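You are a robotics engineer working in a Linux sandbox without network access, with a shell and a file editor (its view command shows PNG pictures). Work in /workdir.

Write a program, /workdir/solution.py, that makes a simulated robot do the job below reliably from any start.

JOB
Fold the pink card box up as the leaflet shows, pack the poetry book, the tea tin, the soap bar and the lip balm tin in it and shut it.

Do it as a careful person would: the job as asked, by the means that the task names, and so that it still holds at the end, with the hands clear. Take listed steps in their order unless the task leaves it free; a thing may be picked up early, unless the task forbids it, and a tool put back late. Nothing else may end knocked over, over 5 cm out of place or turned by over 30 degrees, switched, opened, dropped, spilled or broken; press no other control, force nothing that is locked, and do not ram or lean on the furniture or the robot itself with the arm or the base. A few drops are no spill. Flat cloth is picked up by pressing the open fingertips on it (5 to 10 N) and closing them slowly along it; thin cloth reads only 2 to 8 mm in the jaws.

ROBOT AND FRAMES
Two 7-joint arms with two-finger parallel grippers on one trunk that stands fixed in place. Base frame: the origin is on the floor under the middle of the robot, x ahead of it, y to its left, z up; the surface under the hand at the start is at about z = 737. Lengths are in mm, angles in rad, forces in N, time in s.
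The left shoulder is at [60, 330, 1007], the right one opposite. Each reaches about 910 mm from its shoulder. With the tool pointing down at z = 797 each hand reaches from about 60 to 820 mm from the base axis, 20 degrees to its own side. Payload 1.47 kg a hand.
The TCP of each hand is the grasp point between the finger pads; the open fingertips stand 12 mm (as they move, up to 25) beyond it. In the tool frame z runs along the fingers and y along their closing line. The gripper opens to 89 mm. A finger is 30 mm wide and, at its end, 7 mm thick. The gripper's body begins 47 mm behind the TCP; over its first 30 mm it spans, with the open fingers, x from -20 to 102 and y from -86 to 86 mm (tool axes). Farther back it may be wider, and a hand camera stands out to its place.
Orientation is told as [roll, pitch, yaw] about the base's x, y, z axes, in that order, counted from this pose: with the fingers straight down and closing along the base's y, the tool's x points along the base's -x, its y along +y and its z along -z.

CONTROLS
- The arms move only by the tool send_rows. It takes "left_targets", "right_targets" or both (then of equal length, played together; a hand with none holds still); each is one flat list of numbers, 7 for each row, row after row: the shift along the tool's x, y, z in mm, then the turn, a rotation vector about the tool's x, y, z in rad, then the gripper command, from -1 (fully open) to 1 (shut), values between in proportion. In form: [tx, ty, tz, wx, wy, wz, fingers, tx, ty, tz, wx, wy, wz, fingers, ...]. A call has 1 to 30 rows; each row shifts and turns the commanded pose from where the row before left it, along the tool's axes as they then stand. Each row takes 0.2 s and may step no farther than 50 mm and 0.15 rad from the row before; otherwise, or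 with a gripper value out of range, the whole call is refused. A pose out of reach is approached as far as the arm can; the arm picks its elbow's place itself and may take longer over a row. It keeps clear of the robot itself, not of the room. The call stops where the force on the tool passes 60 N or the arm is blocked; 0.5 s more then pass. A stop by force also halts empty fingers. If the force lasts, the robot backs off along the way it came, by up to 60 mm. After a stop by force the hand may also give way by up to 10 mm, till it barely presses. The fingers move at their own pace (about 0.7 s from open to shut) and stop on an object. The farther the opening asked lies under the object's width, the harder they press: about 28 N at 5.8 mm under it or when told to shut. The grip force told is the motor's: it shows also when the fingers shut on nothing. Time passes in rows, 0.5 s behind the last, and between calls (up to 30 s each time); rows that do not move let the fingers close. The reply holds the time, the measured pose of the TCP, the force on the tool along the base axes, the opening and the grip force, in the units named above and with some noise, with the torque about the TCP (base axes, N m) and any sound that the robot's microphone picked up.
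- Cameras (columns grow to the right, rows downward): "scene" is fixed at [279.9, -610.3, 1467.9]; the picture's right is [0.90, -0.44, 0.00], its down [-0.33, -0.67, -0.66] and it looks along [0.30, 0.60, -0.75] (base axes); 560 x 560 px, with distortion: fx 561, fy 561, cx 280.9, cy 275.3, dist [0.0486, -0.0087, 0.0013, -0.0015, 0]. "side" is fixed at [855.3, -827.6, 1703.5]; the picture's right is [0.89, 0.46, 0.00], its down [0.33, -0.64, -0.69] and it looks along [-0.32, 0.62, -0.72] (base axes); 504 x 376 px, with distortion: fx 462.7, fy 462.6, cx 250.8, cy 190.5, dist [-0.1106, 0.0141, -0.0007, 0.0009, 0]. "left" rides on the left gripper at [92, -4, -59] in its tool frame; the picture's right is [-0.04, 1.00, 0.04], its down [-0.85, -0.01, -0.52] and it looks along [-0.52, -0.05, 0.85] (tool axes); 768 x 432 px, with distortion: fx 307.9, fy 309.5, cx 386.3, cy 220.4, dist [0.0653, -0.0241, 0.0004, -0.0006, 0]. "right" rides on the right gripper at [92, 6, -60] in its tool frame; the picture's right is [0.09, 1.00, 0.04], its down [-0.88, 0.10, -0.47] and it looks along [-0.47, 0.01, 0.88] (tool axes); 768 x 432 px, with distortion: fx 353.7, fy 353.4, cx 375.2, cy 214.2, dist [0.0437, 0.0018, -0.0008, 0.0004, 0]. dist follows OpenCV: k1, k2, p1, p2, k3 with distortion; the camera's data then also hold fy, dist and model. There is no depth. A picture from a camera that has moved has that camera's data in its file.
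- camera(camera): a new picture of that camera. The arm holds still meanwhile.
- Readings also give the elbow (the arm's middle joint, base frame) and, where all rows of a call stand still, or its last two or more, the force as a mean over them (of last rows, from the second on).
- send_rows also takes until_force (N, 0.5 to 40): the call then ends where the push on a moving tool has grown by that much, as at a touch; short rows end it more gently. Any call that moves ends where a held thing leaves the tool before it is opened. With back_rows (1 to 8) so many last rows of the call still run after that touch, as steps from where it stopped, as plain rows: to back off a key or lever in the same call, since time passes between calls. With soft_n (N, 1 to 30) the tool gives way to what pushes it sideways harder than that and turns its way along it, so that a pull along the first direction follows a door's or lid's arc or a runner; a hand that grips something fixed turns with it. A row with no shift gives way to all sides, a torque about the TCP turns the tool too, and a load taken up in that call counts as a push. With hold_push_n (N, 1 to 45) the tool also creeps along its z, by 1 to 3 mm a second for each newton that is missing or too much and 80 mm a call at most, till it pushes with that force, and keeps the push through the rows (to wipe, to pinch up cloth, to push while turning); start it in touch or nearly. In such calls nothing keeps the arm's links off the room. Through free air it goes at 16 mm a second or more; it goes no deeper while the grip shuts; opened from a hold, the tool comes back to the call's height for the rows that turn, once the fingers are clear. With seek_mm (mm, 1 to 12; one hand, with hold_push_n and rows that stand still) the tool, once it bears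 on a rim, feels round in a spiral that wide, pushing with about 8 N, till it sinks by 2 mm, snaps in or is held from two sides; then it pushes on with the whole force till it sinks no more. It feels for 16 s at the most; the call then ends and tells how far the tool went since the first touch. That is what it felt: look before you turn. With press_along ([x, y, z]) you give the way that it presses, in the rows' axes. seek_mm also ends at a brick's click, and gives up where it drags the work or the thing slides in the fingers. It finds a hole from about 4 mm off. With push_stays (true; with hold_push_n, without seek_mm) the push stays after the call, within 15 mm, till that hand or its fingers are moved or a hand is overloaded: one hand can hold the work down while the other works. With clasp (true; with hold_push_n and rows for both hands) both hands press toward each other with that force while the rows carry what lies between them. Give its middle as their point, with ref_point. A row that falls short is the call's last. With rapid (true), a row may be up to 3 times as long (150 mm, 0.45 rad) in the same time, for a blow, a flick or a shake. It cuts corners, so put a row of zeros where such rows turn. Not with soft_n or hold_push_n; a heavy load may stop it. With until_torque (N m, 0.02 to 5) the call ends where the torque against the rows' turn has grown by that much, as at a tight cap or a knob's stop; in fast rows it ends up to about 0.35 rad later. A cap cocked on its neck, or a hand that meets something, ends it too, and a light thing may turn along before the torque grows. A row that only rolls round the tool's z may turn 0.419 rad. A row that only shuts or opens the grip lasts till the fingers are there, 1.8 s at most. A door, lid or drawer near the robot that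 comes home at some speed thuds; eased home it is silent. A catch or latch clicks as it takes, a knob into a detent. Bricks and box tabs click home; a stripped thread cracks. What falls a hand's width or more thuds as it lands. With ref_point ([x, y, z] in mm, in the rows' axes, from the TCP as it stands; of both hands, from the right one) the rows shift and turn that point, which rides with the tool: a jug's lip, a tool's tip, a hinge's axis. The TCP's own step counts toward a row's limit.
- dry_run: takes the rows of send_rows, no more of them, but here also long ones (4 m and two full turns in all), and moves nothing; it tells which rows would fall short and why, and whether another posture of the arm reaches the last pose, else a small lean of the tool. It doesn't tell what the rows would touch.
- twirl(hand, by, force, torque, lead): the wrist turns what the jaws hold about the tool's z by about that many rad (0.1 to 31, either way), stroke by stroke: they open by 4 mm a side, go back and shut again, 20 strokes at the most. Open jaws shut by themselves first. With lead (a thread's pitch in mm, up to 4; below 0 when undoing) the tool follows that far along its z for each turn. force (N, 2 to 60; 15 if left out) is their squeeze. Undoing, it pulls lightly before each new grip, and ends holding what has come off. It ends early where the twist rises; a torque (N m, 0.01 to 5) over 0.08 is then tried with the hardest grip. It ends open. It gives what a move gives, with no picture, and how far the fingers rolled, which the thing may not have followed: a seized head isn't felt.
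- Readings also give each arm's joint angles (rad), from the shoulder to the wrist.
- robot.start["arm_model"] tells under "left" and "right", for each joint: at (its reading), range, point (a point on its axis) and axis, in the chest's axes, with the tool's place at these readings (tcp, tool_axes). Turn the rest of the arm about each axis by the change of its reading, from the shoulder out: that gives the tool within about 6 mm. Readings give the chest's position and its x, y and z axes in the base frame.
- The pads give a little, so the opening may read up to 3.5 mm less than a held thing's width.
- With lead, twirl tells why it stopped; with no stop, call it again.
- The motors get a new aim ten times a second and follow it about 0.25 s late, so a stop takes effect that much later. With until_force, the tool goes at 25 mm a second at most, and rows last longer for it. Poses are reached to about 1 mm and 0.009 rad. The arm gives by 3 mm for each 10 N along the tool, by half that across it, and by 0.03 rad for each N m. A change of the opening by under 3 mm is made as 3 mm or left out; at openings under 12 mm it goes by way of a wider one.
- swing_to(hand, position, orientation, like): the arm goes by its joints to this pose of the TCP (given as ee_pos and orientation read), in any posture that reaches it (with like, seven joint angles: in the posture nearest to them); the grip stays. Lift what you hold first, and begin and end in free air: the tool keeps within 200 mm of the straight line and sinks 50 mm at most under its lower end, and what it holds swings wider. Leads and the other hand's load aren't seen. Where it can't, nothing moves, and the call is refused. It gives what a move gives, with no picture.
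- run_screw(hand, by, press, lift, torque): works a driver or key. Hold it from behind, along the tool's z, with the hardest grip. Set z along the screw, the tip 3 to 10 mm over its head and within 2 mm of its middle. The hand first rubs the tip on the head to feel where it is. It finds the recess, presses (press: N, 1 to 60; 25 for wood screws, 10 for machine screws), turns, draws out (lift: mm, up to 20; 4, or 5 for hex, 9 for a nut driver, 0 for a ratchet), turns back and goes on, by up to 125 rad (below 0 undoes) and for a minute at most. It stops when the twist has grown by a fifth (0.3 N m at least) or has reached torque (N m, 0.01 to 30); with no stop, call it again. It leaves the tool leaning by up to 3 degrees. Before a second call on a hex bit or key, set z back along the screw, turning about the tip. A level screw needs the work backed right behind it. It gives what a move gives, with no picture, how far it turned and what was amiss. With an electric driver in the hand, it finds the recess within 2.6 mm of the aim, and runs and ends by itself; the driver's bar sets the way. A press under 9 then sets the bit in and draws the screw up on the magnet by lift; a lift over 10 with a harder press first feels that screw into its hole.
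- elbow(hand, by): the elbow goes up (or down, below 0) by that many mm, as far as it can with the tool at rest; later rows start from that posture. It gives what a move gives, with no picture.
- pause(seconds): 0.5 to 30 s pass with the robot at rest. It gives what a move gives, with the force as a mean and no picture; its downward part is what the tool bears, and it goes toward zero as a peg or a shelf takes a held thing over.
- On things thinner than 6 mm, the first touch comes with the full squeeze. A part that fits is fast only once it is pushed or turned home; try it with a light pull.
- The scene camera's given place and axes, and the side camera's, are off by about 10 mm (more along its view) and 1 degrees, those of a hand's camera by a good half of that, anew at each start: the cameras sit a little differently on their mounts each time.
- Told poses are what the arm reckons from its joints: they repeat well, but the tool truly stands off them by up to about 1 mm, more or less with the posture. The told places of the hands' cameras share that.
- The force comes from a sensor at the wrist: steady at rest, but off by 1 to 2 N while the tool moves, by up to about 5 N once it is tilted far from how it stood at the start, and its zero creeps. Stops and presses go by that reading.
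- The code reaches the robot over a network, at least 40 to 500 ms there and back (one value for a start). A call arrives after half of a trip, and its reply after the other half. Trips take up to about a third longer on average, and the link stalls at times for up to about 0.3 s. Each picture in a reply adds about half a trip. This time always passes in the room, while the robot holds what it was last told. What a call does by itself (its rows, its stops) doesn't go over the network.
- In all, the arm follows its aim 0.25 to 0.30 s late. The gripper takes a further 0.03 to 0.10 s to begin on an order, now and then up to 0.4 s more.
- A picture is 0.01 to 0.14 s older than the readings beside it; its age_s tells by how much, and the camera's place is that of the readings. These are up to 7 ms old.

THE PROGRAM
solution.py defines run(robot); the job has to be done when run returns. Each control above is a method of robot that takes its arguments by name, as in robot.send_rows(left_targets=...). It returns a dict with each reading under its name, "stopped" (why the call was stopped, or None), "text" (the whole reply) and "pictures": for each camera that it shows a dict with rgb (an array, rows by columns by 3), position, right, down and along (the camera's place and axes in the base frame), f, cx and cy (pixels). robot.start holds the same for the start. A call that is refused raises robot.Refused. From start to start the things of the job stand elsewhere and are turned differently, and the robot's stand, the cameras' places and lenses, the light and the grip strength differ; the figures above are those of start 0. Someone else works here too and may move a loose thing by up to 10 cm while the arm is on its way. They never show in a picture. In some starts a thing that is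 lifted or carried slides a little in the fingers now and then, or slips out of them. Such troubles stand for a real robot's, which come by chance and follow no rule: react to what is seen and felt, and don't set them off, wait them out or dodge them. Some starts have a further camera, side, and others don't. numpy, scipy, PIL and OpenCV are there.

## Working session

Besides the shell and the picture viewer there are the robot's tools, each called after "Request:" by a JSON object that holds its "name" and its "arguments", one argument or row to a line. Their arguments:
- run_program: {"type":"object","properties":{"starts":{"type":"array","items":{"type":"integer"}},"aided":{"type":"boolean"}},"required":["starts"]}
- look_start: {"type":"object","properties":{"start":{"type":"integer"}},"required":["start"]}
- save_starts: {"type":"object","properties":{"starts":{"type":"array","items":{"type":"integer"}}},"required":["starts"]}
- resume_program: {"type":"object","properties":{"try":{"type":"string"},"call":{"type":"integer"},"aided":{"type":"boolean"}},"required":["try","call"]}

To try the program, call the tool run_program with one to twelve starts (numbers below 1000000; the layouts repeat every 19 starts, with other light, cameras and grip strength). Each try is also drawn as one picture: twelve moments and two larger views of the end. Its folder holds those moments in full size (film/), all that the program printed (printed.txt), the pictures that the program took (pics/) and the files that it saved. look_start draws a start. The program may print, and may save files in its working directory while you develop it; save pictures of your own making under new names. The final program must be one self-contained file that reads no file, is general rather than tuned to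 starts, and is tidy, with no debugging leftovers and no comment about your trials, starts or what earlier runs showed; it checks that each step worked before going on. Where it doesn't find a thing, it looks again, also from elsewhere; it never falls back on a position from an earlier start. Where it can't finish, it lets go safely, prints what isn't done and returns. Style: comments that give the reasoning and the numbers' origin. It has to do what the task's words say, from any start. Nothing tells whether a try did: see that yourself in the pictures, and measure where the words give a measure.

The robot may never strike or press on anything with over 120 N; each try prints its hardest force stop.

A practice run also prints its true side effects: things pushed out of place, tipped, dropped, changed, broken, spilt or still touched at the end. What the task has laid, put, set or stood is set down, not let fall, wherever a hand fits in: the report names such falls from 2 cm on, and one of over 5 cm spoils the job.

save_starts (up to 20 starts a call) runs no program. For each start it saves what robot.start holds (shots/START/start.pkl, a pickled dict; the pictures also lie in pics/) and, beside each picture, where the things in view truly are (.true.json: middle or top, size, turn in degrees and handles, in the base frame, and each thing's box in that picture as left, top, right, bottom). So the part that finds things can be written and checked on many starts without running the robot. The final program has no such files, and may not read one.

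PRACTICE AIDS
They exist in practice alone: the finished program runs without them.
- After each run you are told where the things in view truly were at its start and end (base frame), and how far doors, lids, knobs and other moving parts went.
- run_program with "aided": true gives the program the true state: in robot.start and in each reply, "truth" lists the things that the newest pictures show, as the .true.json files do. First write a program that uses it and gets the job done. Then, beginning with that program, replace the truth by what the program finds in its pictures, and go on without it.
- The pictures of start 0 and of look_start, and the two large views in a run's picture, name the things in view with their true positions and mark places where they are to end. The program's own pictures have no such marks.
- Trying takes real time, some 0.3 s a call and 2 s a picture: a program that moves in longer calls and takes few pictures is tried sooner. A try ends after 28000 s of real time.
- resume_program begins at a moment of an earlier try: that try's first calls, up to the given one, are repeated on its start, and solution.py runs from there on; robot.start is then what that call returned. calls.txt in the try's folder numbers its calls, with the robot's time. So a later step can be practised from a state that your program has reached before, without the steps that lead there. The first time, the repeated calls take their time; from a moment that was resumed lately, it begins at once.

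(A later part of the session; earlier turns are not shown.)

```bash
cd /workdir && ls && ls runs | tail -8 && ls runs/041_start1021 | head -80
```

```text
dev
pics
runs
shots
solution.py
src
start0
040_start1014
040_start1015
040_start1019
040_start1020
040_start1025
041_start1008
041_start1010
041_start1021
calls.txt
film
film.png
log.txt
m103.pkl
m157.pkl
m176.pkl
m195.pkl
m20.pkl
m212.pkl
m226.pkl
m239.pkl
m256.pkl
m279.pkl
m300.pkl
m316.pkl
m37.pkl
m54.pkl
m72.pkl
m90.pkl
pics
printed.txt
solution.py
v01.pkl
v02.pkl
v03.pkl
v04.pkl
v05.pkl
v06.pkl
v07.pkl
v08.pkl
v09.pkl
v10.pkl
v11.pkl
v12.pkl
v13.pkl
v14.pkl
v15.pkl
v16.pkl
v17.pkl
v18.pkl
v19.pkl
v20.pkl
v21.pkl
v22.pkl
v23.pkl
v24.pkl
v25.pkl
v26.pkl
v27.pkl
v28.pkl
v29.pkl
v30.pkl
v31.pkl
v32.pkl
v33.pkl
v34.pkl
v35.pkl
v36.pkl
v37.pkl
```

```bash
cd /workdir && wc -l src/* && cat src/00_head.py src/10_motion.py src/20_shape.py
```

```text
   10 src/00_head.py
  230 src/10_motion.py
   76 src/20_shape.py
  289 src/30_vision.py
  163 src/35_bench.py
  310 src/40_fold.py
  197 src/50_carry.py
   94 src/60_place.py
   63 src/70_run.py
 1432 total
"""Fold the pink card box, pack the four gifts in it and shut it."""
from collections import namedtuple

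import cv2
import numpy as np
from scipy import ndimage
from scipy.linalg import block_diag
from scipy.optimize import approx_fprime, least_squares
from scipy.spatial.transform import Rotation

# ----------------------------------------------------------------------------
# Geometry and motion
# ----------------------------------------------------------------------------

HANDS = ('left', 'right')
OPEN = 88.7                          # widest opening of a gripper
TOOL_DOWN = np.diag([-1., 1., -1.])  # the tool's axes at orientation [0, 0, 0]
SHOULDER = {'left': np.array([60, 330, 1007]), 'right': np.array([60, -330, 1007])}
# From the arm model: the wrist's centre lies 247 mm behind the TCP and 76 mm off the
# tool's axis, and 636 mm from the shoulder with the arm stretched.
WRIST_BACK, WRIST_ASIDE, STRETCHED = 247, 76, 636
# The arm is a spring. Besides the give that is told for the tool, each joint gives
# (rad for each N m, fitted to the gap between commanded and measured poses under load).
JOINT_GIVE = np.array([.6, 1, 1.4, 1.25, 2.2, 1.5, 0]) * 1e-3

Pose = namedtuple('Pose', 'pos rot width')


class Unfinished(Exception):
    """A step could not be made to work."""


def sind(deg):
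    return np.sin(np.radians(deg))


def cosd(deg):
    return np.cos(np.radians(deg))


def wrap(deg, period=360):
    return (deg + period / 2) % period - period / 2


def unit(deg):
    return np.array([cosd(deg), sind(deg)])


def bearing(vec):
    return np.degrees(np.arctan2(vec[1], vec[0]))


def turn(vec_deg):
    return Rotation.from_rotvec(np.radians(vec_deg)).as_matrix()


def tip_length(width):
    """Fingertips beyond the TCP: they swing on 55 mm links, 12 mm open to 25 mm shut."""
    return np.sqrt(55 ** 2 - (width / 2 - 8.9) ** 2) - 30.04


def raised(pose, by):
    return pose._replace(pos=pose.pos + [0, 0, by])


def spare_reach(hand, pose):
    x, y, z = (SHOULDER[hand] - pose.pos) @ pose.rot
    return STRETCHED - np.hypot(np.hypot(x, y) - WRIST_ASIDE, z + WRIST_BACK)


class Frame:
    """Axes (u, v, h) on the table top: u at `yaw` degrees, h upward."""

    def __init__(self, origin, yaw):
        self.origin = np.array(origin, float)
        self.yaw = float(wrap(yaw))
        self.axes = turn([0, 0, yaw])

    def base(self, local):
        return self.origin + np.asarray(local, float) @ self.axes.T

    def local(self, point):
        return (np.asarray(point, float) - self.origin) @ self.axes

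    def pose(self, tip, heading=90, lean=(0, 0), width=0, pad=None):
        """The tool pose that puts the fingertips at `tip`.

        heading: where the hand's camera stands out to, in degrees from u.
        lean: degrees by which the hand's top leans toward u and toward v.
        pad: if given, `tip` means the inner edge of the finger on that side.
        """
        rot = turn([-lean[1], lean[0], 0]) @ turn([0, 0, heading - 180]) @ TOOL_DOWN
        side = 0 if pad is None else np.sign(rot[:2, 1] @ pad) * width / 2
        tcp = np.asarray(tip, float) - rot @ [0, side, tip_length(width)]
        return Pose(self.base(tcp), self.axes @ rot, width)


class Arms:
    """Moves the hands through absolute poses.

    Rows are relative to the commanded pose, which is never told, so it is kept
    here and set from the readings after a stop and whenever a hand is free.
    """

    def __init__(self, robot):
        self.robot = robot
        self.reply = robot.start
        self.model = robot.start.get('arm_model')
        self.model = self.model or dbg.model  #D
        if 'left_ee_pos' not in self.reply: self.reply = robot.pause(seconds=.5)  #D
        self.aim = {hand: self.measured(hand) for hand in HANDS}

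    def measured(self, hand):
        rot = Rotation.from_euler('xyz', self.reply[hand + '_orientation']).as_matrix()
        return Pose(np.array(self.reply[hand + '_ee_pos'], float), rot @ TOOL_DOWN,
                    self.reply[hand + '_width'])

    def tip(self, hand):
        pos, rot, width = self.measured(hand)
        return pos + rot[:, 2] * tip_length(width)

    def force(self, hand):
        return np.array(self.reply[hand + '_ft_force'], float)

    def resync(self, hand):
        self.aim[hand] = self.measured(hand)._replace(width=self.aim[hand].width)

    def miss(self, hand, pose):
        """How far the hand is from `pose`, in mm; a turn counts at a 100 mm radius."""
        now = self.measured(hand)
        angle = Rotation.from_matrix(now.rot.T @ pose.rot).magnitude()
        return max(np.linalg.norm(now.pos - pose.pos), 100 * angle)

    def _jacobian(self, hand):
        """Shift (m) and turn of the TCP for a turn of each joint, as the arm stands."""
        model = self.model[hand]
        tcp = self.measured(hand).pos - self.reply['chest position']
        angles = np.subtract(self.reply[hand + '_joint angles'], model['at'])
        rot, shift, columns = np.eye(3), np.zeros(3), []
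        for axis, point, angle in zip(model['axis'], model['point'], angles):
            axis, point = rot @ axis, rot @ point + shift
            columns.append([*np.cross(axis, tcp - point) / 1000, *axis])
            spin = turn(axis * np.degrees(angle))
            rot, shift = spin @ rot, spin @ (shift - point) + point
        return np.transpose(columns)

    def braced(self, hand, pose, force):
        """The pose to command so that the hand stands at `pose` with `force` on its tips."""
        along = pose.rot[:, 2]
        torque = np.cross(along * tip_length(pose.width), force) / 1000
        jacobian = self._jacobian(hand)
        give = jacobian @ (JOINT_GIVE * (jacobian.T @ [*force, *torque]))
        shift = 1000 * give[:3] + .18 * force + .08 * along * (along @ force)
        twist = give[3:] + .03 * torque
        return Pose(pose.pos - shift, turn(-np.degrees(twist)) @ pose.rot, pose.width)

    def wait(self, seconds):
        self.reply = self.robot.pause(seconds=seconds)

    def _sample(self, paths, step, spin):
        """Cut the paths into rows, so that the hands reach their waypoints together."""
        paths = {hand: [path] if isinstance(path, Pose) else list(path)
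                 for hand, path in paths.items()}
        chains = {hand: [self.aim[hand]] for hand in paths}
        for k in range(max(map(len, paths.values()))):
            legs, count = {}, 1
            for hand, path in paths.items():
                a, b = chains[hand][-1], path[min(k, len(path) - 1)]
                swing = Rotation.from_matrix(a.rot.T @ b.rot).as_rotvec(degrees=True)
                legs[hand] = a, b, swing
                count = max(count, np.linalg.norm(b.pos - a.pos) / step,
                            np.linalg.norm(swing) / spin)
            shares = np.linspace(0, 1, int(np.ceil(count)) + 1)[1:]
            for hand, (a, b, swing) in legs.items():
                chains[hand] += [Pose(a.pos + f * (b.pos - a.pos), a.rot @ turn(f * swing), b.width)
                                 for f in shares]
        return {hand: chain[1:] for hand, chain in chains.items()}

    def _rows(self, hand, poses):
        rows, a = [], self.aim[hand]
        for b in poses:
            rows += [*(a.rot.T @ (b.pos - a.pos)),
                     *Rotation.from_matrix(a.rot.T @ b.rot).as_rotvec(),
                     1 - 2 * np.clip(b.width / OPEN, 0, 1)]
            a = b
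        return [float(x) for x in rows]

    def move(self, paths, step=40, spin=7.5, settle=0, **options):
        """Go through {hand: poses} at `step` mm and `spin` degrees a row; False if stopped."""
        chains = {hand: chain + chain[-1:] * settle
                  for hand, chain in self._sample(paths, step, spin).items()}
        for first in range(0, len(next(iter(chains.values()))), 30):
            part = {hand: chain[first:first + 30] for hand, chain in chains.items()}
            targets = {hand + '_targets': self._rows(hand, poses) for hand, poses in part.items()}
            self.reply = self.robot.send_rows(**targets, **options)
            for hand, poses in part.items():
                self.aim[hand] = poses[-1]
            if self.reply['stopped']:
                for hand in HANDS:
                    self.resync(hand)
                return False
            if 'out of reach' in self.reply['text']:
                for hand in part:
                    self.resync(hand)
                return False
        return True

    def _swing(self, hand, goal):
        """Waypoints to `goal` that roll the way round that joint 7 has room for."""
        pos, rot, _ = self.aim[hand]
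        sign = 1 if hand == 'left' else -1
        axis = np.cross(rot[:, 2], goal.rot[:, 2])
        sine = max(np.linalg.norm(axis), 1e-9)
        tilt = axis / sine * np.degrees(np.arctan2(sine, rot[:, 2] @ goal.rot[:, 2]))
        roll = Rotation.from_matrix((turn(tilt) @ rot).T @ goal.rot).as_rotvec(degrees=True)[2]

        def azimuth(p, r):
            return bearing(p - WRIST_BACK * r[:, 2] - SHOULDER[hand])

        joint = (np.degrees(self.reply[hand + '_joint angles'][6])
                 - sign * (azimuth(goal.pos, goal.rot) - azimuth(pos, rot)))
        roll = min((roll, roll + 360, roll - 360), key=lambda a: abs(joint - sign * a))
        return [Pose(pos + f * (goal.pos - pos), turn(f * tilt) @ rot @ turn([0, 0, f * roll]),
                     goal.width) for f in (.25, .5, .75, 1)]

    def fly(self, goals, step=40):
        """Go through free air to {hand: pose}; False if a hand does not get there."""
        for _ in range(3):
            self.move({hand: self._swing(hand, goal) if self.miss(hand, goal) > 100 else goal
                       for hand, goal in goals.items()}, step)
            goals = {hand: goal for hand, goal in goals.items() if self.miss(hand, goal) > 2}
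            if not goals:
                return True
            dbg.log('  fly miss', {h: round(self.miss(h, g), 1) for h, g in goals.items()})  #D
            self.wait(.5)
            for hand in goals:
                self.resync(hand)
        return False



# ----------------------------------------------------------------------------
# The box's shape
# ----------------------------------------------------------------------------

# The box's frame: u to its right, v toward the lid, h up, from the floor's middle on
# the table. The sizes are measured on the flat blank; creases lie in the middle of
# the card's thickness.
CARD = 3
SIDE_U, WALL_V, EAR_V, WALL = 106.5, 54.2, 51, 43
WING_U, WING_V, WING = 102, 158.5, 35
LID, FLAP_V, FLAP = 98.4, 195.4, 35
MIDDLE_V = 42  # the middle of the whole blank
SIGN = {'left': -1, 'right': 1}  # the side of the box, along u, that a hand works on
OTHER = {'left': 'right', 'right': 'left'}
OUTWARD = {'left': 180, 'right': 0}


def cut_panels():
    """name: (the panel that it hangs on, outline anticlockwise from its crease's one end)."""
    def mirrored(half):
        return [(-u, v) for u, v in half[::-1]]

    panels = {}
    for name, parent, half in (
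            ('floor', None, [(SIDE_U, -WALL_V), (SIDE_U, WALL_V)]),
            ('front wall', 'floor', [(-108, -WALL_V), (-108, -97)]),
            ('wall top', 'front wall', [(-104.5, -97), (-104.5, -104)]),
            ('inner wall', 'wall top', [(-104.5, -104), (-101.5, -146), (-76, -146),
                                        (-72, -149), (-46, -149), (-42, -146)]),
            ('back wall', 'floor', [(108, WALL_V), (108, 97)]),
            ('lid', 'back wall', [(WING_U, 97), (WING_U, FLAP_V)]),
            ('flap', 'lid', [(97, FLAP_V), (86, FLAP_V + FLAP)])):
        panels[name] = parent, half + mirrored(half)
    for name, parent, outline in (
            ('side', 'floor', [(SIDE_U, -EAR_V), (149.7, -EAR_V), (149.7, EAR_V), (SIDE_U, EAR_V)]),
            ('front ear', '{} side', [(109, -EAR_V), (109, -107), (137.5, -107), (148, -85),
                                      (148, -EAR_V)]),
            ('back ear', '{} side', [(148, EAR_V), (148, 79), (137.5, 101), (109, 101),
                                     (109, EAR_V)]),
            ('wing', 'lid', [(WING_U, 101), (110, 102.5), (120, 114), (137, 141), (137, 175),
                             (WING_U, 188)])):
        panels['right ' + name] = parent.format('right'), outline
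        panels['left ' + name] = parent.format('left'), mirrored(outline)
    return {name: (parent, np.array([(u, v, CARD / 2) for u, v in outline]))
            for name, (parent, outline) in panels.items()}


PANELS = cut_panels()


def fold_up(bends):
    """Each panel's corners and normal, with the creases bent by {name: degrees}.

    Under 'tray', the back crease is bent with the lid, not the floor, on the table.
    """
    tray, crease = bends.get('tray', 0), np.array([0, WALL_V, CARD / 2])
    bends = {**bends, 'back wall': bends.get('back wall', 0) + tray}
    tipped = turn([-tray, 0, 0])
    placed = {None: (tipped, crease - tipped @ crease)}
    for name, (parent, corners) in PANELS.items():
        rot, shift = placed[parent]
        if name in bends:
            axis = corners[0] - corners[-1]
            spin = turn(axis / np.linalg.norm(axis) * bends[name])
            rot, shift = rot @ spin, shift + rot @ (corners[0] - spin @ corners[0])
        placed[name] = rot, shift
        yield corners @ rot.T + shift, rot[:, 2]


def faces(box, bends, eye):
    """The corners, in the base frame, of each panel's face that looks toward `eye`."""
    eye = box.local(eye)
    return [box.base(corners + CARD / 2 * normal * np.sign((eye - corners[0]) @ normal))
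            for corners, normal in fold_up(bends)]
```

```bash
cd /workdir && cat src/30_vision.py src/35_bench.py
```

```text
# ----------------------------------------------------------------------------
# Seeing
# ----------------------------------------------------------------------------

def disc(radius):
    size = 2 * int(round(radius)) + 1
    return cv2.getStructuringElement(cv2.MORPH_ELLIPSE, (size, size))


def grown(mask, radius):
    """The mask grown by `radius` pixels, or shrunk if that is below 0."""
    change = cv2.dilate if radius > 0 else cv2.erode
    return change(mask.astype(np.uint8), disc(abs(radius))) > 0


def filled(shape, polygons):
    mask = np.zeros(shape, np.uint8)
    for polygon in polygons:
        cv2.fillPoly(mask, [np.round(polygon).astype(np.int32)], 1)
    return mask > 0


def sample(image, pixels, outside=0):
    return ndimage.map_coordinates(image, [pixels[..., 1], pixels[..., 0]], float, 1, cval=outside)


def tint(rgb):
    """Red and blue against green. Shade does not change it, and a colour cast only shifts it."""
    logs = np.log(rgb.astype(np.float32) + 8)
    return logs[..., [0, 2]] - logs[..., [1]]


def coloured(tints, hues, least):
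    hue = np.degrees(np.arctan2(tints[..., 1], tints[..., 0]))
    return ((hue - hues[0]) % 360 < hues[1] - hues[0]) & (np.linalg.norm(tints, axis=-1) > least)


class Camera:
    """What is learnt of a hand's camera: its colour cast and the error of its told place."""

    def __init__(self, pictures):
        pixels = np.concatenate([picture['rgb'][::4, ::4].reshape(-1, 3) for picture in pictures])
        pixels = pixels[pixels.max(axis=1) < 250]
        brightest = pixels[pixels[:, 1] >= np.percentile(pixels[:, 1], 85)]  # the white table
        self.cast = np.median(tint(brightest), axis=0)
        self.error = np.zeros(6)  # shift (mm) and turn (degrees) in the camera's axes


class View:
    """A picture, sorted into pink card, bare table and whatever may hide either."""

    def __init__(self, picture, camera):
        self.picture, self.camera = picture, camera
        self.lens = np.array([[picture['f'], 0, picture['cx']],
                              [0, picture.get('fy', picture['f']), picture['cy']], [0, 0, 1]])
        self.distortion = np.array(picture.get('dist', np.zeros(5)), float)
        rgb = cv2.GaussianBlur(picture['rgb'].astype(np.float32), (0, 0), .7)
        self.shape = rgb.shape[:2]
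        self.tint = tint(rgb) - camera.cast
        self.light = rgb[..., 1] / np.percentile(rgb[..., 1], 90)
        # Unlike the tint, the excess of red falls off evenly across a blurred border,
        # whether the white table or the card's dark cut edge lies beyond it.
        red = self.light * np.expm1(self.tint[..., 0])
        self.card = (coloured(self.tint, (-25, 42), .12) & (self.light > .15)
                     & (red > cv2.dilate(red, disc(3)) / 2))
        self.bare = (np.linalg.norm(self.tint, axis=-1) < .12) & (self.light > .4)
        self.hidden = grown(grown(~(self.card | self.bare), -3), 6)
        inside, outside = (cv2.distanceTransform(mask.astype(np.uint8), cv2.DIST_L2, 5)
                           for mask in (self.card, ~self.card))
        self.off_card = np.where(self.card, .5 - inside, outside - .5)

    def place(self):
        """The camera's position and its axes, as columns."""
        axes = np.transpose([self.picture[name] for name in ('right', 'down', 'along')])
        error = self.camera.error
        return self.picture['position'] + axes @ error[:3], axes @ turn(error[3:])

    def project(self, points):
        eye, axes = self.place()
        local = (points - eye) @ axes
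        x, y = np.moveaxis(local[..., :2] / np.maximum(local[..., 2:], 5), -1, 0)
        k1, k2, p1, p2, k3 = self.distortion
        r2 = np.minimum(x * x + y * y, 2.5)  # the lens model ends at the picture's corners
        scale = 1 + r2 * (k1 + r2 * (k2 + r2 * k3)) + 2 * (p1 * y + p2 * x)
        return np.stack([x * scale + p2 * r2, y * scale + p1 * r2, 0 * x + 1], -1) @ self.lens[:2].T

    def ground(self, pixels, z):
        """Where the rays through these pixels meet the height z."""
        eye, axes = self.place()
        flat = cv2.undistortPoints(np.float64(pixels).reshape(-1, 1, 2), self.lens, self.distortion)
        rays = np.insert(flat[:, 0], 2, 1, axis=1) @ axes.T
        return (eye + rays * (z - eye[2]) / np.minimum(rays[:, 2:], -1e-3))[:, :2]

    def outlines(self, box, bends):
        corners = faces(box, bends, self.picture['position'])
        return np.split(self.project(np.vstack(corners)), np.cumsum([len(c) for c in corners[:-1]]))

    def agreement(self, box, bends):
        """Pixels of card less pixels of table, within the outline that the box would have."""
        mask = filled(self.shape, self.outlines(box, bends))
        return np.count_nonzero(mask & self.card) - np.count_nonzero(mask & self.bare)

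    def rim(self, box, bends):
        """The pixels of points along all edges of the panels, and the mm that a pixel is there."""
        eye = self.picture['position']
        points = RIM @ np.vstack(faces(box, bends, eye))
        return self.project(points), np.linalg.norm(points - eye, axis=1) / self.lens[0, 0]


def rim_weights():
    """The matrix that makes points along the panels' edges out of their corners."""
    blocks = []
    for _, corners in PANELS.values():
        own = np.eye(len(corners))
        counts = np.linalg.norm(corners - np.roll(corners, 1, axis=0), axis=1) // 4
        blocks.append([f * own[i] + (1 - f) * own[i - 1]
                       for i, count in enumerate(counts) for f in (np.arange(count) + .5) / count])
    return block_diag(*blocks)


RIM = rim_weights()


def shifted(box, change):
    return Frame(box.origin + [change[0], change[1], 0], box.yaw + change[2])


def search_box(views, box, bends):
    """Slide and turn the box in ever smaller steps till it covers the pink best."""
    def score(frame):
        return sum(view.agreement(frame, bends) for view in views)

    best = score(box)
    for step in 32, 16, 8, 4:
        while True:
            trials = [shifted(box, sign * change) for change in np.diag([step, step, step / 2.5])
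                      for sign in (1, -1)]
            scores = [score(trial) for trial in trials]
            if max(scores) <= best:
                break
            best, box = max(scores), trials[np.argmax(scores)]
    return best, box


def search_bends(views, box, bends, creases):
    """Try each of these creases at all angles; where the views can't tell, it stays as it is."""
    for name in creases:
        def score(by):
            trial = {**bends, name: bends[name] + by}
            return sum(view.agreement(box, trial) for view in views) - 5 * abs(by)

        changes = [by for by in range(-120, 121, 6) if -30 <= bends[name] + by <= 125]
        bends = {**bends, name: bends[name] + max(changes, key=score)}
    return bends


def fit_box(views, box, bends, cameras=()):
    """Lay the box's outline on the pink's border, to a fraction of a pixel.

    Fits the box's place, its bends and the errors of `cameras`. Returns the place,
    the bends and the share of the outline in sight that lies on the border.
    """
    # How far each unknown may well be from what it is taken for, in mm or degrees.
    doubt = np.array([30, 30, 10] + [2] * len(bends) + [2, 2, 2, .2, .2, .2] * len(cameras))

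    def state(x):
        for camera, error in zip(cameras, x[3 + len(bends):].reshape(-1, 6)):
            camera.error = error
        return shifted(box, x), {name: bends[name] + by for name, by in zip(bends, x[3:])}

    def gaps(x):
        rims = [view.rim(*state(x)) for view in views]
        return np.concatenate([sample(view.off_card, pixels[used]) * scale[used]
                               for view, (pixels, scale), used in zip(views, rims, in_sight)])

    def misfit(x):
        return np.append(np.tanh(gaps(x) / slack), x / doubt)  # far outliers do not pull

    x = np.zeros(len(doubt))
    for slack in 12, 5, 2.5, 1.5:
        in_sight = []
        for view in views:
            blind = grown(filled(view.shape, view.outlines(*state(x))), 3)
            blind = np.pad((grown(blind, -5) | view.hidden)[8:-8, 8:-8], 8, constant_values=True)
            in_sight.append(sample(blind, view.rim(*state(x))[0], 1) < .5)
        x = least_squares(misfit, x, lambda x: approx_fprime(x, misfit, .05), x_scale=doubt, max_nfev=8).x
    found = np.abs(gaps(x)) < 3
    return *state(x), found.sum() / max(len(found), 100)


# hues and least: the range and the strength of a gift's tint. skirt: how far down
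# from its top that colour reaches. size: its middling length and width.
Kind = namedtuple('Kind', 'hues least skirt size')
GIFTS = {'soap bar': Kind((43, 88), .25, 18, (59, 36)),
         'tea tin': Kind((195, 255), .25, 7, (62, 38)),
         'poetry book': Kind((90, 150), .22, 3, (60, 40)),
         'lip balm tin': Kind((262, 296), .4, 7, (38, 38))}
GIFT_HEIGHT = 18
Gift = namedtuple('Gift', 'middle yaw size')  # yaw: the way that its length runs


def rectangle(middle, yaw, size):
    corners = np.array([(1, 1), (-1, 1), (-1, -1), (1, -1)]) * size / 2
    return middle + corners @ [unit(yaw), unit(yaw + 90)]


def sightings(view, name, z):
    """All patches of a gift's colour and size, taken to stand on the height z."""
    kind = GIFTS[name]
    strength = np.linalg.norm(view.tint, axis=-1) * coloured(view.tint, kind.hues, kind.least)
    mask = grown(grown(strength > .45 * cv2.dilate(strength, disc(3)), -1), 1)
    patches, _ = cv2.findContours(grown(grown(mask, 2), -2).astype(np.uint8),
                                  cv2.RETR_EXTERNAL, cv2.CHAIN_APPROX_SIMPLE)
    for patch in patches:
        hull = cv2.convexHull(patch)[:, 0]
        if cv2.contourArea(hull) < 100 or hull.min() < 2 or (hull[:, ::-1] + 3 > view.shape).any():
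            continue
        # The patch's far edges are those of the top, its near ones those of the skirt's foot.
        top, foot = (np.float32(view.ground(hull, z + GIFT_HEIGHT - down)) for down in (0, kind.skirt))
        area, both = cv2.intersectConvexConvex(top, foot)
        if area > 0:
            middle, size, yaw = cv2.minAreaRect(both)
            gift = Gift(np.array(middle), yaw + 90 * (size[1] > size[0]), np.sort(size)[::-1] + 2)
            if np.abs(gift.size / kind.size - 1).max() < .25:
                yield gift


def find_gift(views, name, z):
    """The sighting that agrees best with the others, or None."""
    found = [gift for view in views for gift in sightings(view, name, z)]
    return min(found, default=None, key=lambda gift: np.abs(gift.size - GIFTS[name].size).mean() / 4
               + sum(min(np.linalg.norm(gift.middle - other.middle), 20) for other in found))


CELL = 3  # of the maps of the table, which cover all that the hands reach
GRID = np.stack(np.meshgrid(np.arange(0, 1050, CELL), np.arange(-750, 750, CELL)), -1)


def cell(points):
    return (np.asarray(points)[..., :2] - GRID[0, 0]) / CELL


def patch_of(*polygons):
    return filled(GRID.shape[:2], map(cell, polygons))


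def from_above(views, masks, z):
    """The share of the views that have a cell in their mask; one alone gives a half at most."""
    total, count = 0, 1
    for view, mask in zip(views, masks):
        pixels = view.project(np.insert(GRID.astype(float), 2, z, axis=-1))
        total = total + sample(mask, pixels)
        count = count + sample(mask | (view.light > .3), pixels)  # black fingers have no vote
    return total / count


def footprint(box, bends):
    return patch_of(*(box.base(corners) for corners, _ in fold_up(bends)))


def find_blank(views, z):
    """Start from the widest stretch of pink and try all ways round."""
    pink = cv2.GaussianBlur(from_above(views, [view.card for view in views], z), (0, 0), 80 / CELL)
    middle = GRID.reshape(-1, 2)[np.argmax(pink)]
    starts = [Frame([*(middle - MIDDLE_V * unit(yaw + 90)), z], yaw) for yaw in range(0, 360, 30)]
    return max((search_box(views, start, {}) for start in starts), key=lambda found: found[0])[1]


def map_table(views, box):
    """Masks of the table top, and of the part of it that is seen to be empty.

    Floor, wall and leaflet may be as pale as the table, but an edge parts them
    from the smooth stretch that the blank lies on.
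    """
    smooth = []
    for view in views:
        shade = cv2.GaussianBlur(np.log(view.light + .05), (0, 0), 1.2)
        parts, _ = ndimage.label(grown(view.bare & (np.hypot(*np.gradient(shade)) < .012), -2))
        blank = filled(view.shape, view.outlines(box, {}))
        border = np.bincount(parts[grown(blank, 14) & (parts > 0) & (view.light > .6)], minlength=1)
        smooth.append(grown(np.isin(parts, np.flatnonzero(border > .12 * border.sum())), 4))
    blank = footprint(box, {})
    empty = grown(grown(from_above(views, smooth, box.origin[2]) > .55, -2), 2)
    parts, _ = ndimage.label(empty | grown(blank, 15 / CELL))
    empty = parts == np.median(parts[blank])
    corners = cv2.convexHull(GRID[empty & ~grown(blank, 15 / CELL)].astype(np.float32))[:, 0]
    return patch_of(corners), empty


# ----------------------------------------------------------------------------
# The work place
# ----------------------------------------------------------------------------

TABLE_GUESS = 740  # the table's height to within 15 mm, till it is felt
ROOM = Frame([0, 0, 0], -90)  # lies as the box is to lie: u to the right, v ahead
# Lookouts as (ahead, aside, the left camera's heading), mirrored for the right hand.
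# The first three see the table from three sides, which shows up the cameras' errors.
LOOKOUTS = (270, 160, 270), (560, 160, 90), (480, 230, 180), (520, 420, 130), (330, 420, 60)
LOOKOUT_Z = 1050  # the fingertips pass 50 mm over the leaflet


class Bench:
    """What is known of the table, the box and the gifts, and the moves that all steps share."""

    def __init__(self, robot):
        self.robot, self.arms = robot, Arms(robot)
        self.cameras = {}
        self.box, self.bends, self.gifts = None, {}, {}
        self.table = self.top = self.clutter = None
        self.pins = {}  # hand: (pose, force) while it holds the box down

    def picture(self, hand):
        return self.robot.camera(camera=hand)['pictures'][hand]

    def look(self, *hands):
        return [View(self.picture(hand), self.cameras[hand]) for hand in hands]

    def to_lookout(self, ahead, aside, heading):
        self.fly({'left': ROOM.pose([-aside, ahead, LOOKOUT_Z], heading),
                  'right': ROOM.pose([aside, ahead, LOOKOUT_Z], 180 - heading)})

    def survey(self):
        """Find the flat blank, calibrate the cameras on its outline, and map what is round it."""
        pictures = {hand: [] for hand in HANDS}
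        for count, lookout in enumerate(LOOKOUTS, 1):
            self.to_lookout(*lookout)
            for hand in HANDS:
                pictures[hand].append(self.picture(hand))
            if count >= 3:
                self.cameras = {hand: Camera(pictures[hand]) for hand in HANDS}
                views = [View(p, self.cameras[hand]) for hand in HANDS for p in pictures[hand]]
                box, _, share = fit_box(views, find_blank(views, TABLE_GUESS), {}, self.cameras.values())
                dbg.log('survey', round(share, 2))  #D
                if share > .8:
                    break
        else:
            raise Unfinished('the flat box is nowhere to be seen')
        z = self.feel_height(box.origin) - CARD
        self.table = Frame([0, 0, z], 0)
        self.box, _, _ = fit_box(views, Frame([*box.origin[:2], z], box.yaw), {}, self.cameras.values())
        self.top, empty = map_table(views, self.box)
        for name in GIFTS:
            self.gifts[name] = find_gift(views, name, z) or self.seek(name)
        # Before the table's near edge there is free air, from the robot's stand on.
        air = (np.cumsum(self.top, axis=1) == 0) & (GRID[..., 0] > 175)
        self.clutter = grown(grown(~(empty | air | grown(self.gift_map(), 25 / CELL)), -2), 2)
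        dbg.seen(self, views, 1)  #D

    def feel_height(self, point):
        hand = 'left' if point[1] > 0 else 'right'
        near, deep = (ROOM.pose(ROOM.local(point + [0, 0, h]), OUTWARD[hand]) for h in (40, -30))
        self.fly({hand: near})
        if self.arms.move({hand: deep}, step=2, until_force=4):
            raise Unfinished('the table is not felt')
        height = self.arms.tip(hand)[2]
        self.fly({hand: raised(near, 100)})
        return height

    def seek(self, name):
        """Look for a gift all over the table."""
        self.withdraw(160)
        for lookout in LOOKOUTS[2:] + LOOKOUTS[:2]:
            self.to_lookout(*lookout)
            gift = find_gift(self.look(*HANDS), name, self.table.origin[2])
            if gift:
                return gift
        raise Unfinished(f'the {name} is nowhere to be seen')

    def gift_map(self, but=None):
        return patch_of(*(rectangle(*gift) for name, gift in self.gifts.items() if name != but))

    def gifts_in(self, zone):
        return [name for name, gift in self.gifts.items() if zone[patch_of(rectangle(*gift))].any()]

    def locate(self, creases=()):
        """Find the box anew, and how far the creases that were worked on are bent."""
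        for lookout in None, *LOOKOUTS[2::-1]:
            if lookout:
                self.withdraw(160)
                self.to_lookout(*lookout)
            views = self.look(*(hand for hand in HANDS if hand not in self.pins))
            box = self.box
            for _ in range(2):
                box, bends, share = fit_box(views, box, search_bends(views, box, self.bends, creases))
                if share > .7:
                    self.box, self.bends = box, bends
                    dbg.seen(self, views, share)  #D
                    return
                dbg.seen(self, views, share, box, bends)  #D
                _, box = search_box(views, self.box, self.bends)
        raise Unfinished('the box does not look as it should')

    def fly(self, goals):
        if not self.arms.fly(goals):
            raise Unfinished('a hand does not reach its place')

    def work(self, hand, poses, loads=0, **options):
        """Move a hand through poses, braced for the loads (u, v, h) that it is to bear.

        A pinning hand is braced for the same loads the other way, as the table is
        too slippery to take them.
        """
        arms = self.arms
        poses = [poses] if isinstance(poses, Pose) else poses
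        loads = np.broadcast_to(loads, (len(poses), 3)) @ self.box.axes.T
        paths = {pinner: [arms.braced(pinner, pose, np.array([*-load[:2], press])) for load in loads]
                 for pinner, (pose, press) in self.pins.items()}
        paths[hand] = [arms.braced(hand, pose, load) for pose, load in zip(poses, loads)]
        for _ in range(4):
            if arms.move(paths, **options):
                return
            # Card springing off a finger is taken for a dropped thing: go on from there.
            if 'held thing' not in str(arms.reply['stopped']):
                break
            done = np.argmin([arms.miss(hand, pose) for pose in paths[hand]])
            paths = {name: path[done:] for name, path in paths.items()}
        dbg.show(self, 'STOP', *HANDS)  #D
        raise Unfinished(f"the {hand} hand was stopped: {arms.reply['stopped'] or 'out of reach'}")

    def press(self, hand, uv, heading, lean, force, top=CARD):
        """Come down slowly with the shut fingers on the box, at the height `top`, and stay."""
        rot = self.box.pose([0, 0, 0], heading, lean).rot
        low = top + 15 * abs(rot[2, 0]) + 7 * abs(rot[2, 1])  # a corner of the tips leads
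        near, touch = (self.box.pose([*uv, low + h], heading, lean) for h in (6, 0))
        self.work(hand, near, step=20)
        self.work(hand, [touch, touch], [[0, 0, 0], [0, 0, force]], step=3, settle=1)
        self.pins[hand] = touch, force
        dbg.show(self, 'press', hand)  #D
        if self.arms.force(hand)[2] < force / 2:
            raise Unfinished('the card is not where the hand presses')

    def pin(self, hand, uv, heading, lean, lookout):
        """Hold the blank down with one hand, and see from the other where it then lies."""
        for _ in range(3):
            if hand in self.pins and np.linalg.norm(self.box.local(self.arms.tip(hand))[:2] - uv) < 6:
                return
            self.withdraw()
            self.fly({hand: self.box.pose([*uv, 130], heading, lean), OTHER[hand]: lookout()})
            self.press(hand, uv, heading, lean, 30)
            self.locate()
        raise Unfinished('the box does not stay where it is')

    def withdraw(self, height=130, hands=HANDS):
        """Take the load off pinning hands, then lift the hands straight up."""
        for hand in hands:
            if hand in self.pins:
                self.work(hand, self.pins.pop(hand)[0], step=6)
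        rises = {hand: height - self.table.local(self.arms.tip(hand))[2] for hand in hands}
        if max(rises.values()) > 5:
            self.fly({hand: raised(self.arms.aim[hand], max(rise, 0)) for hand, rise in rises.items()})
```

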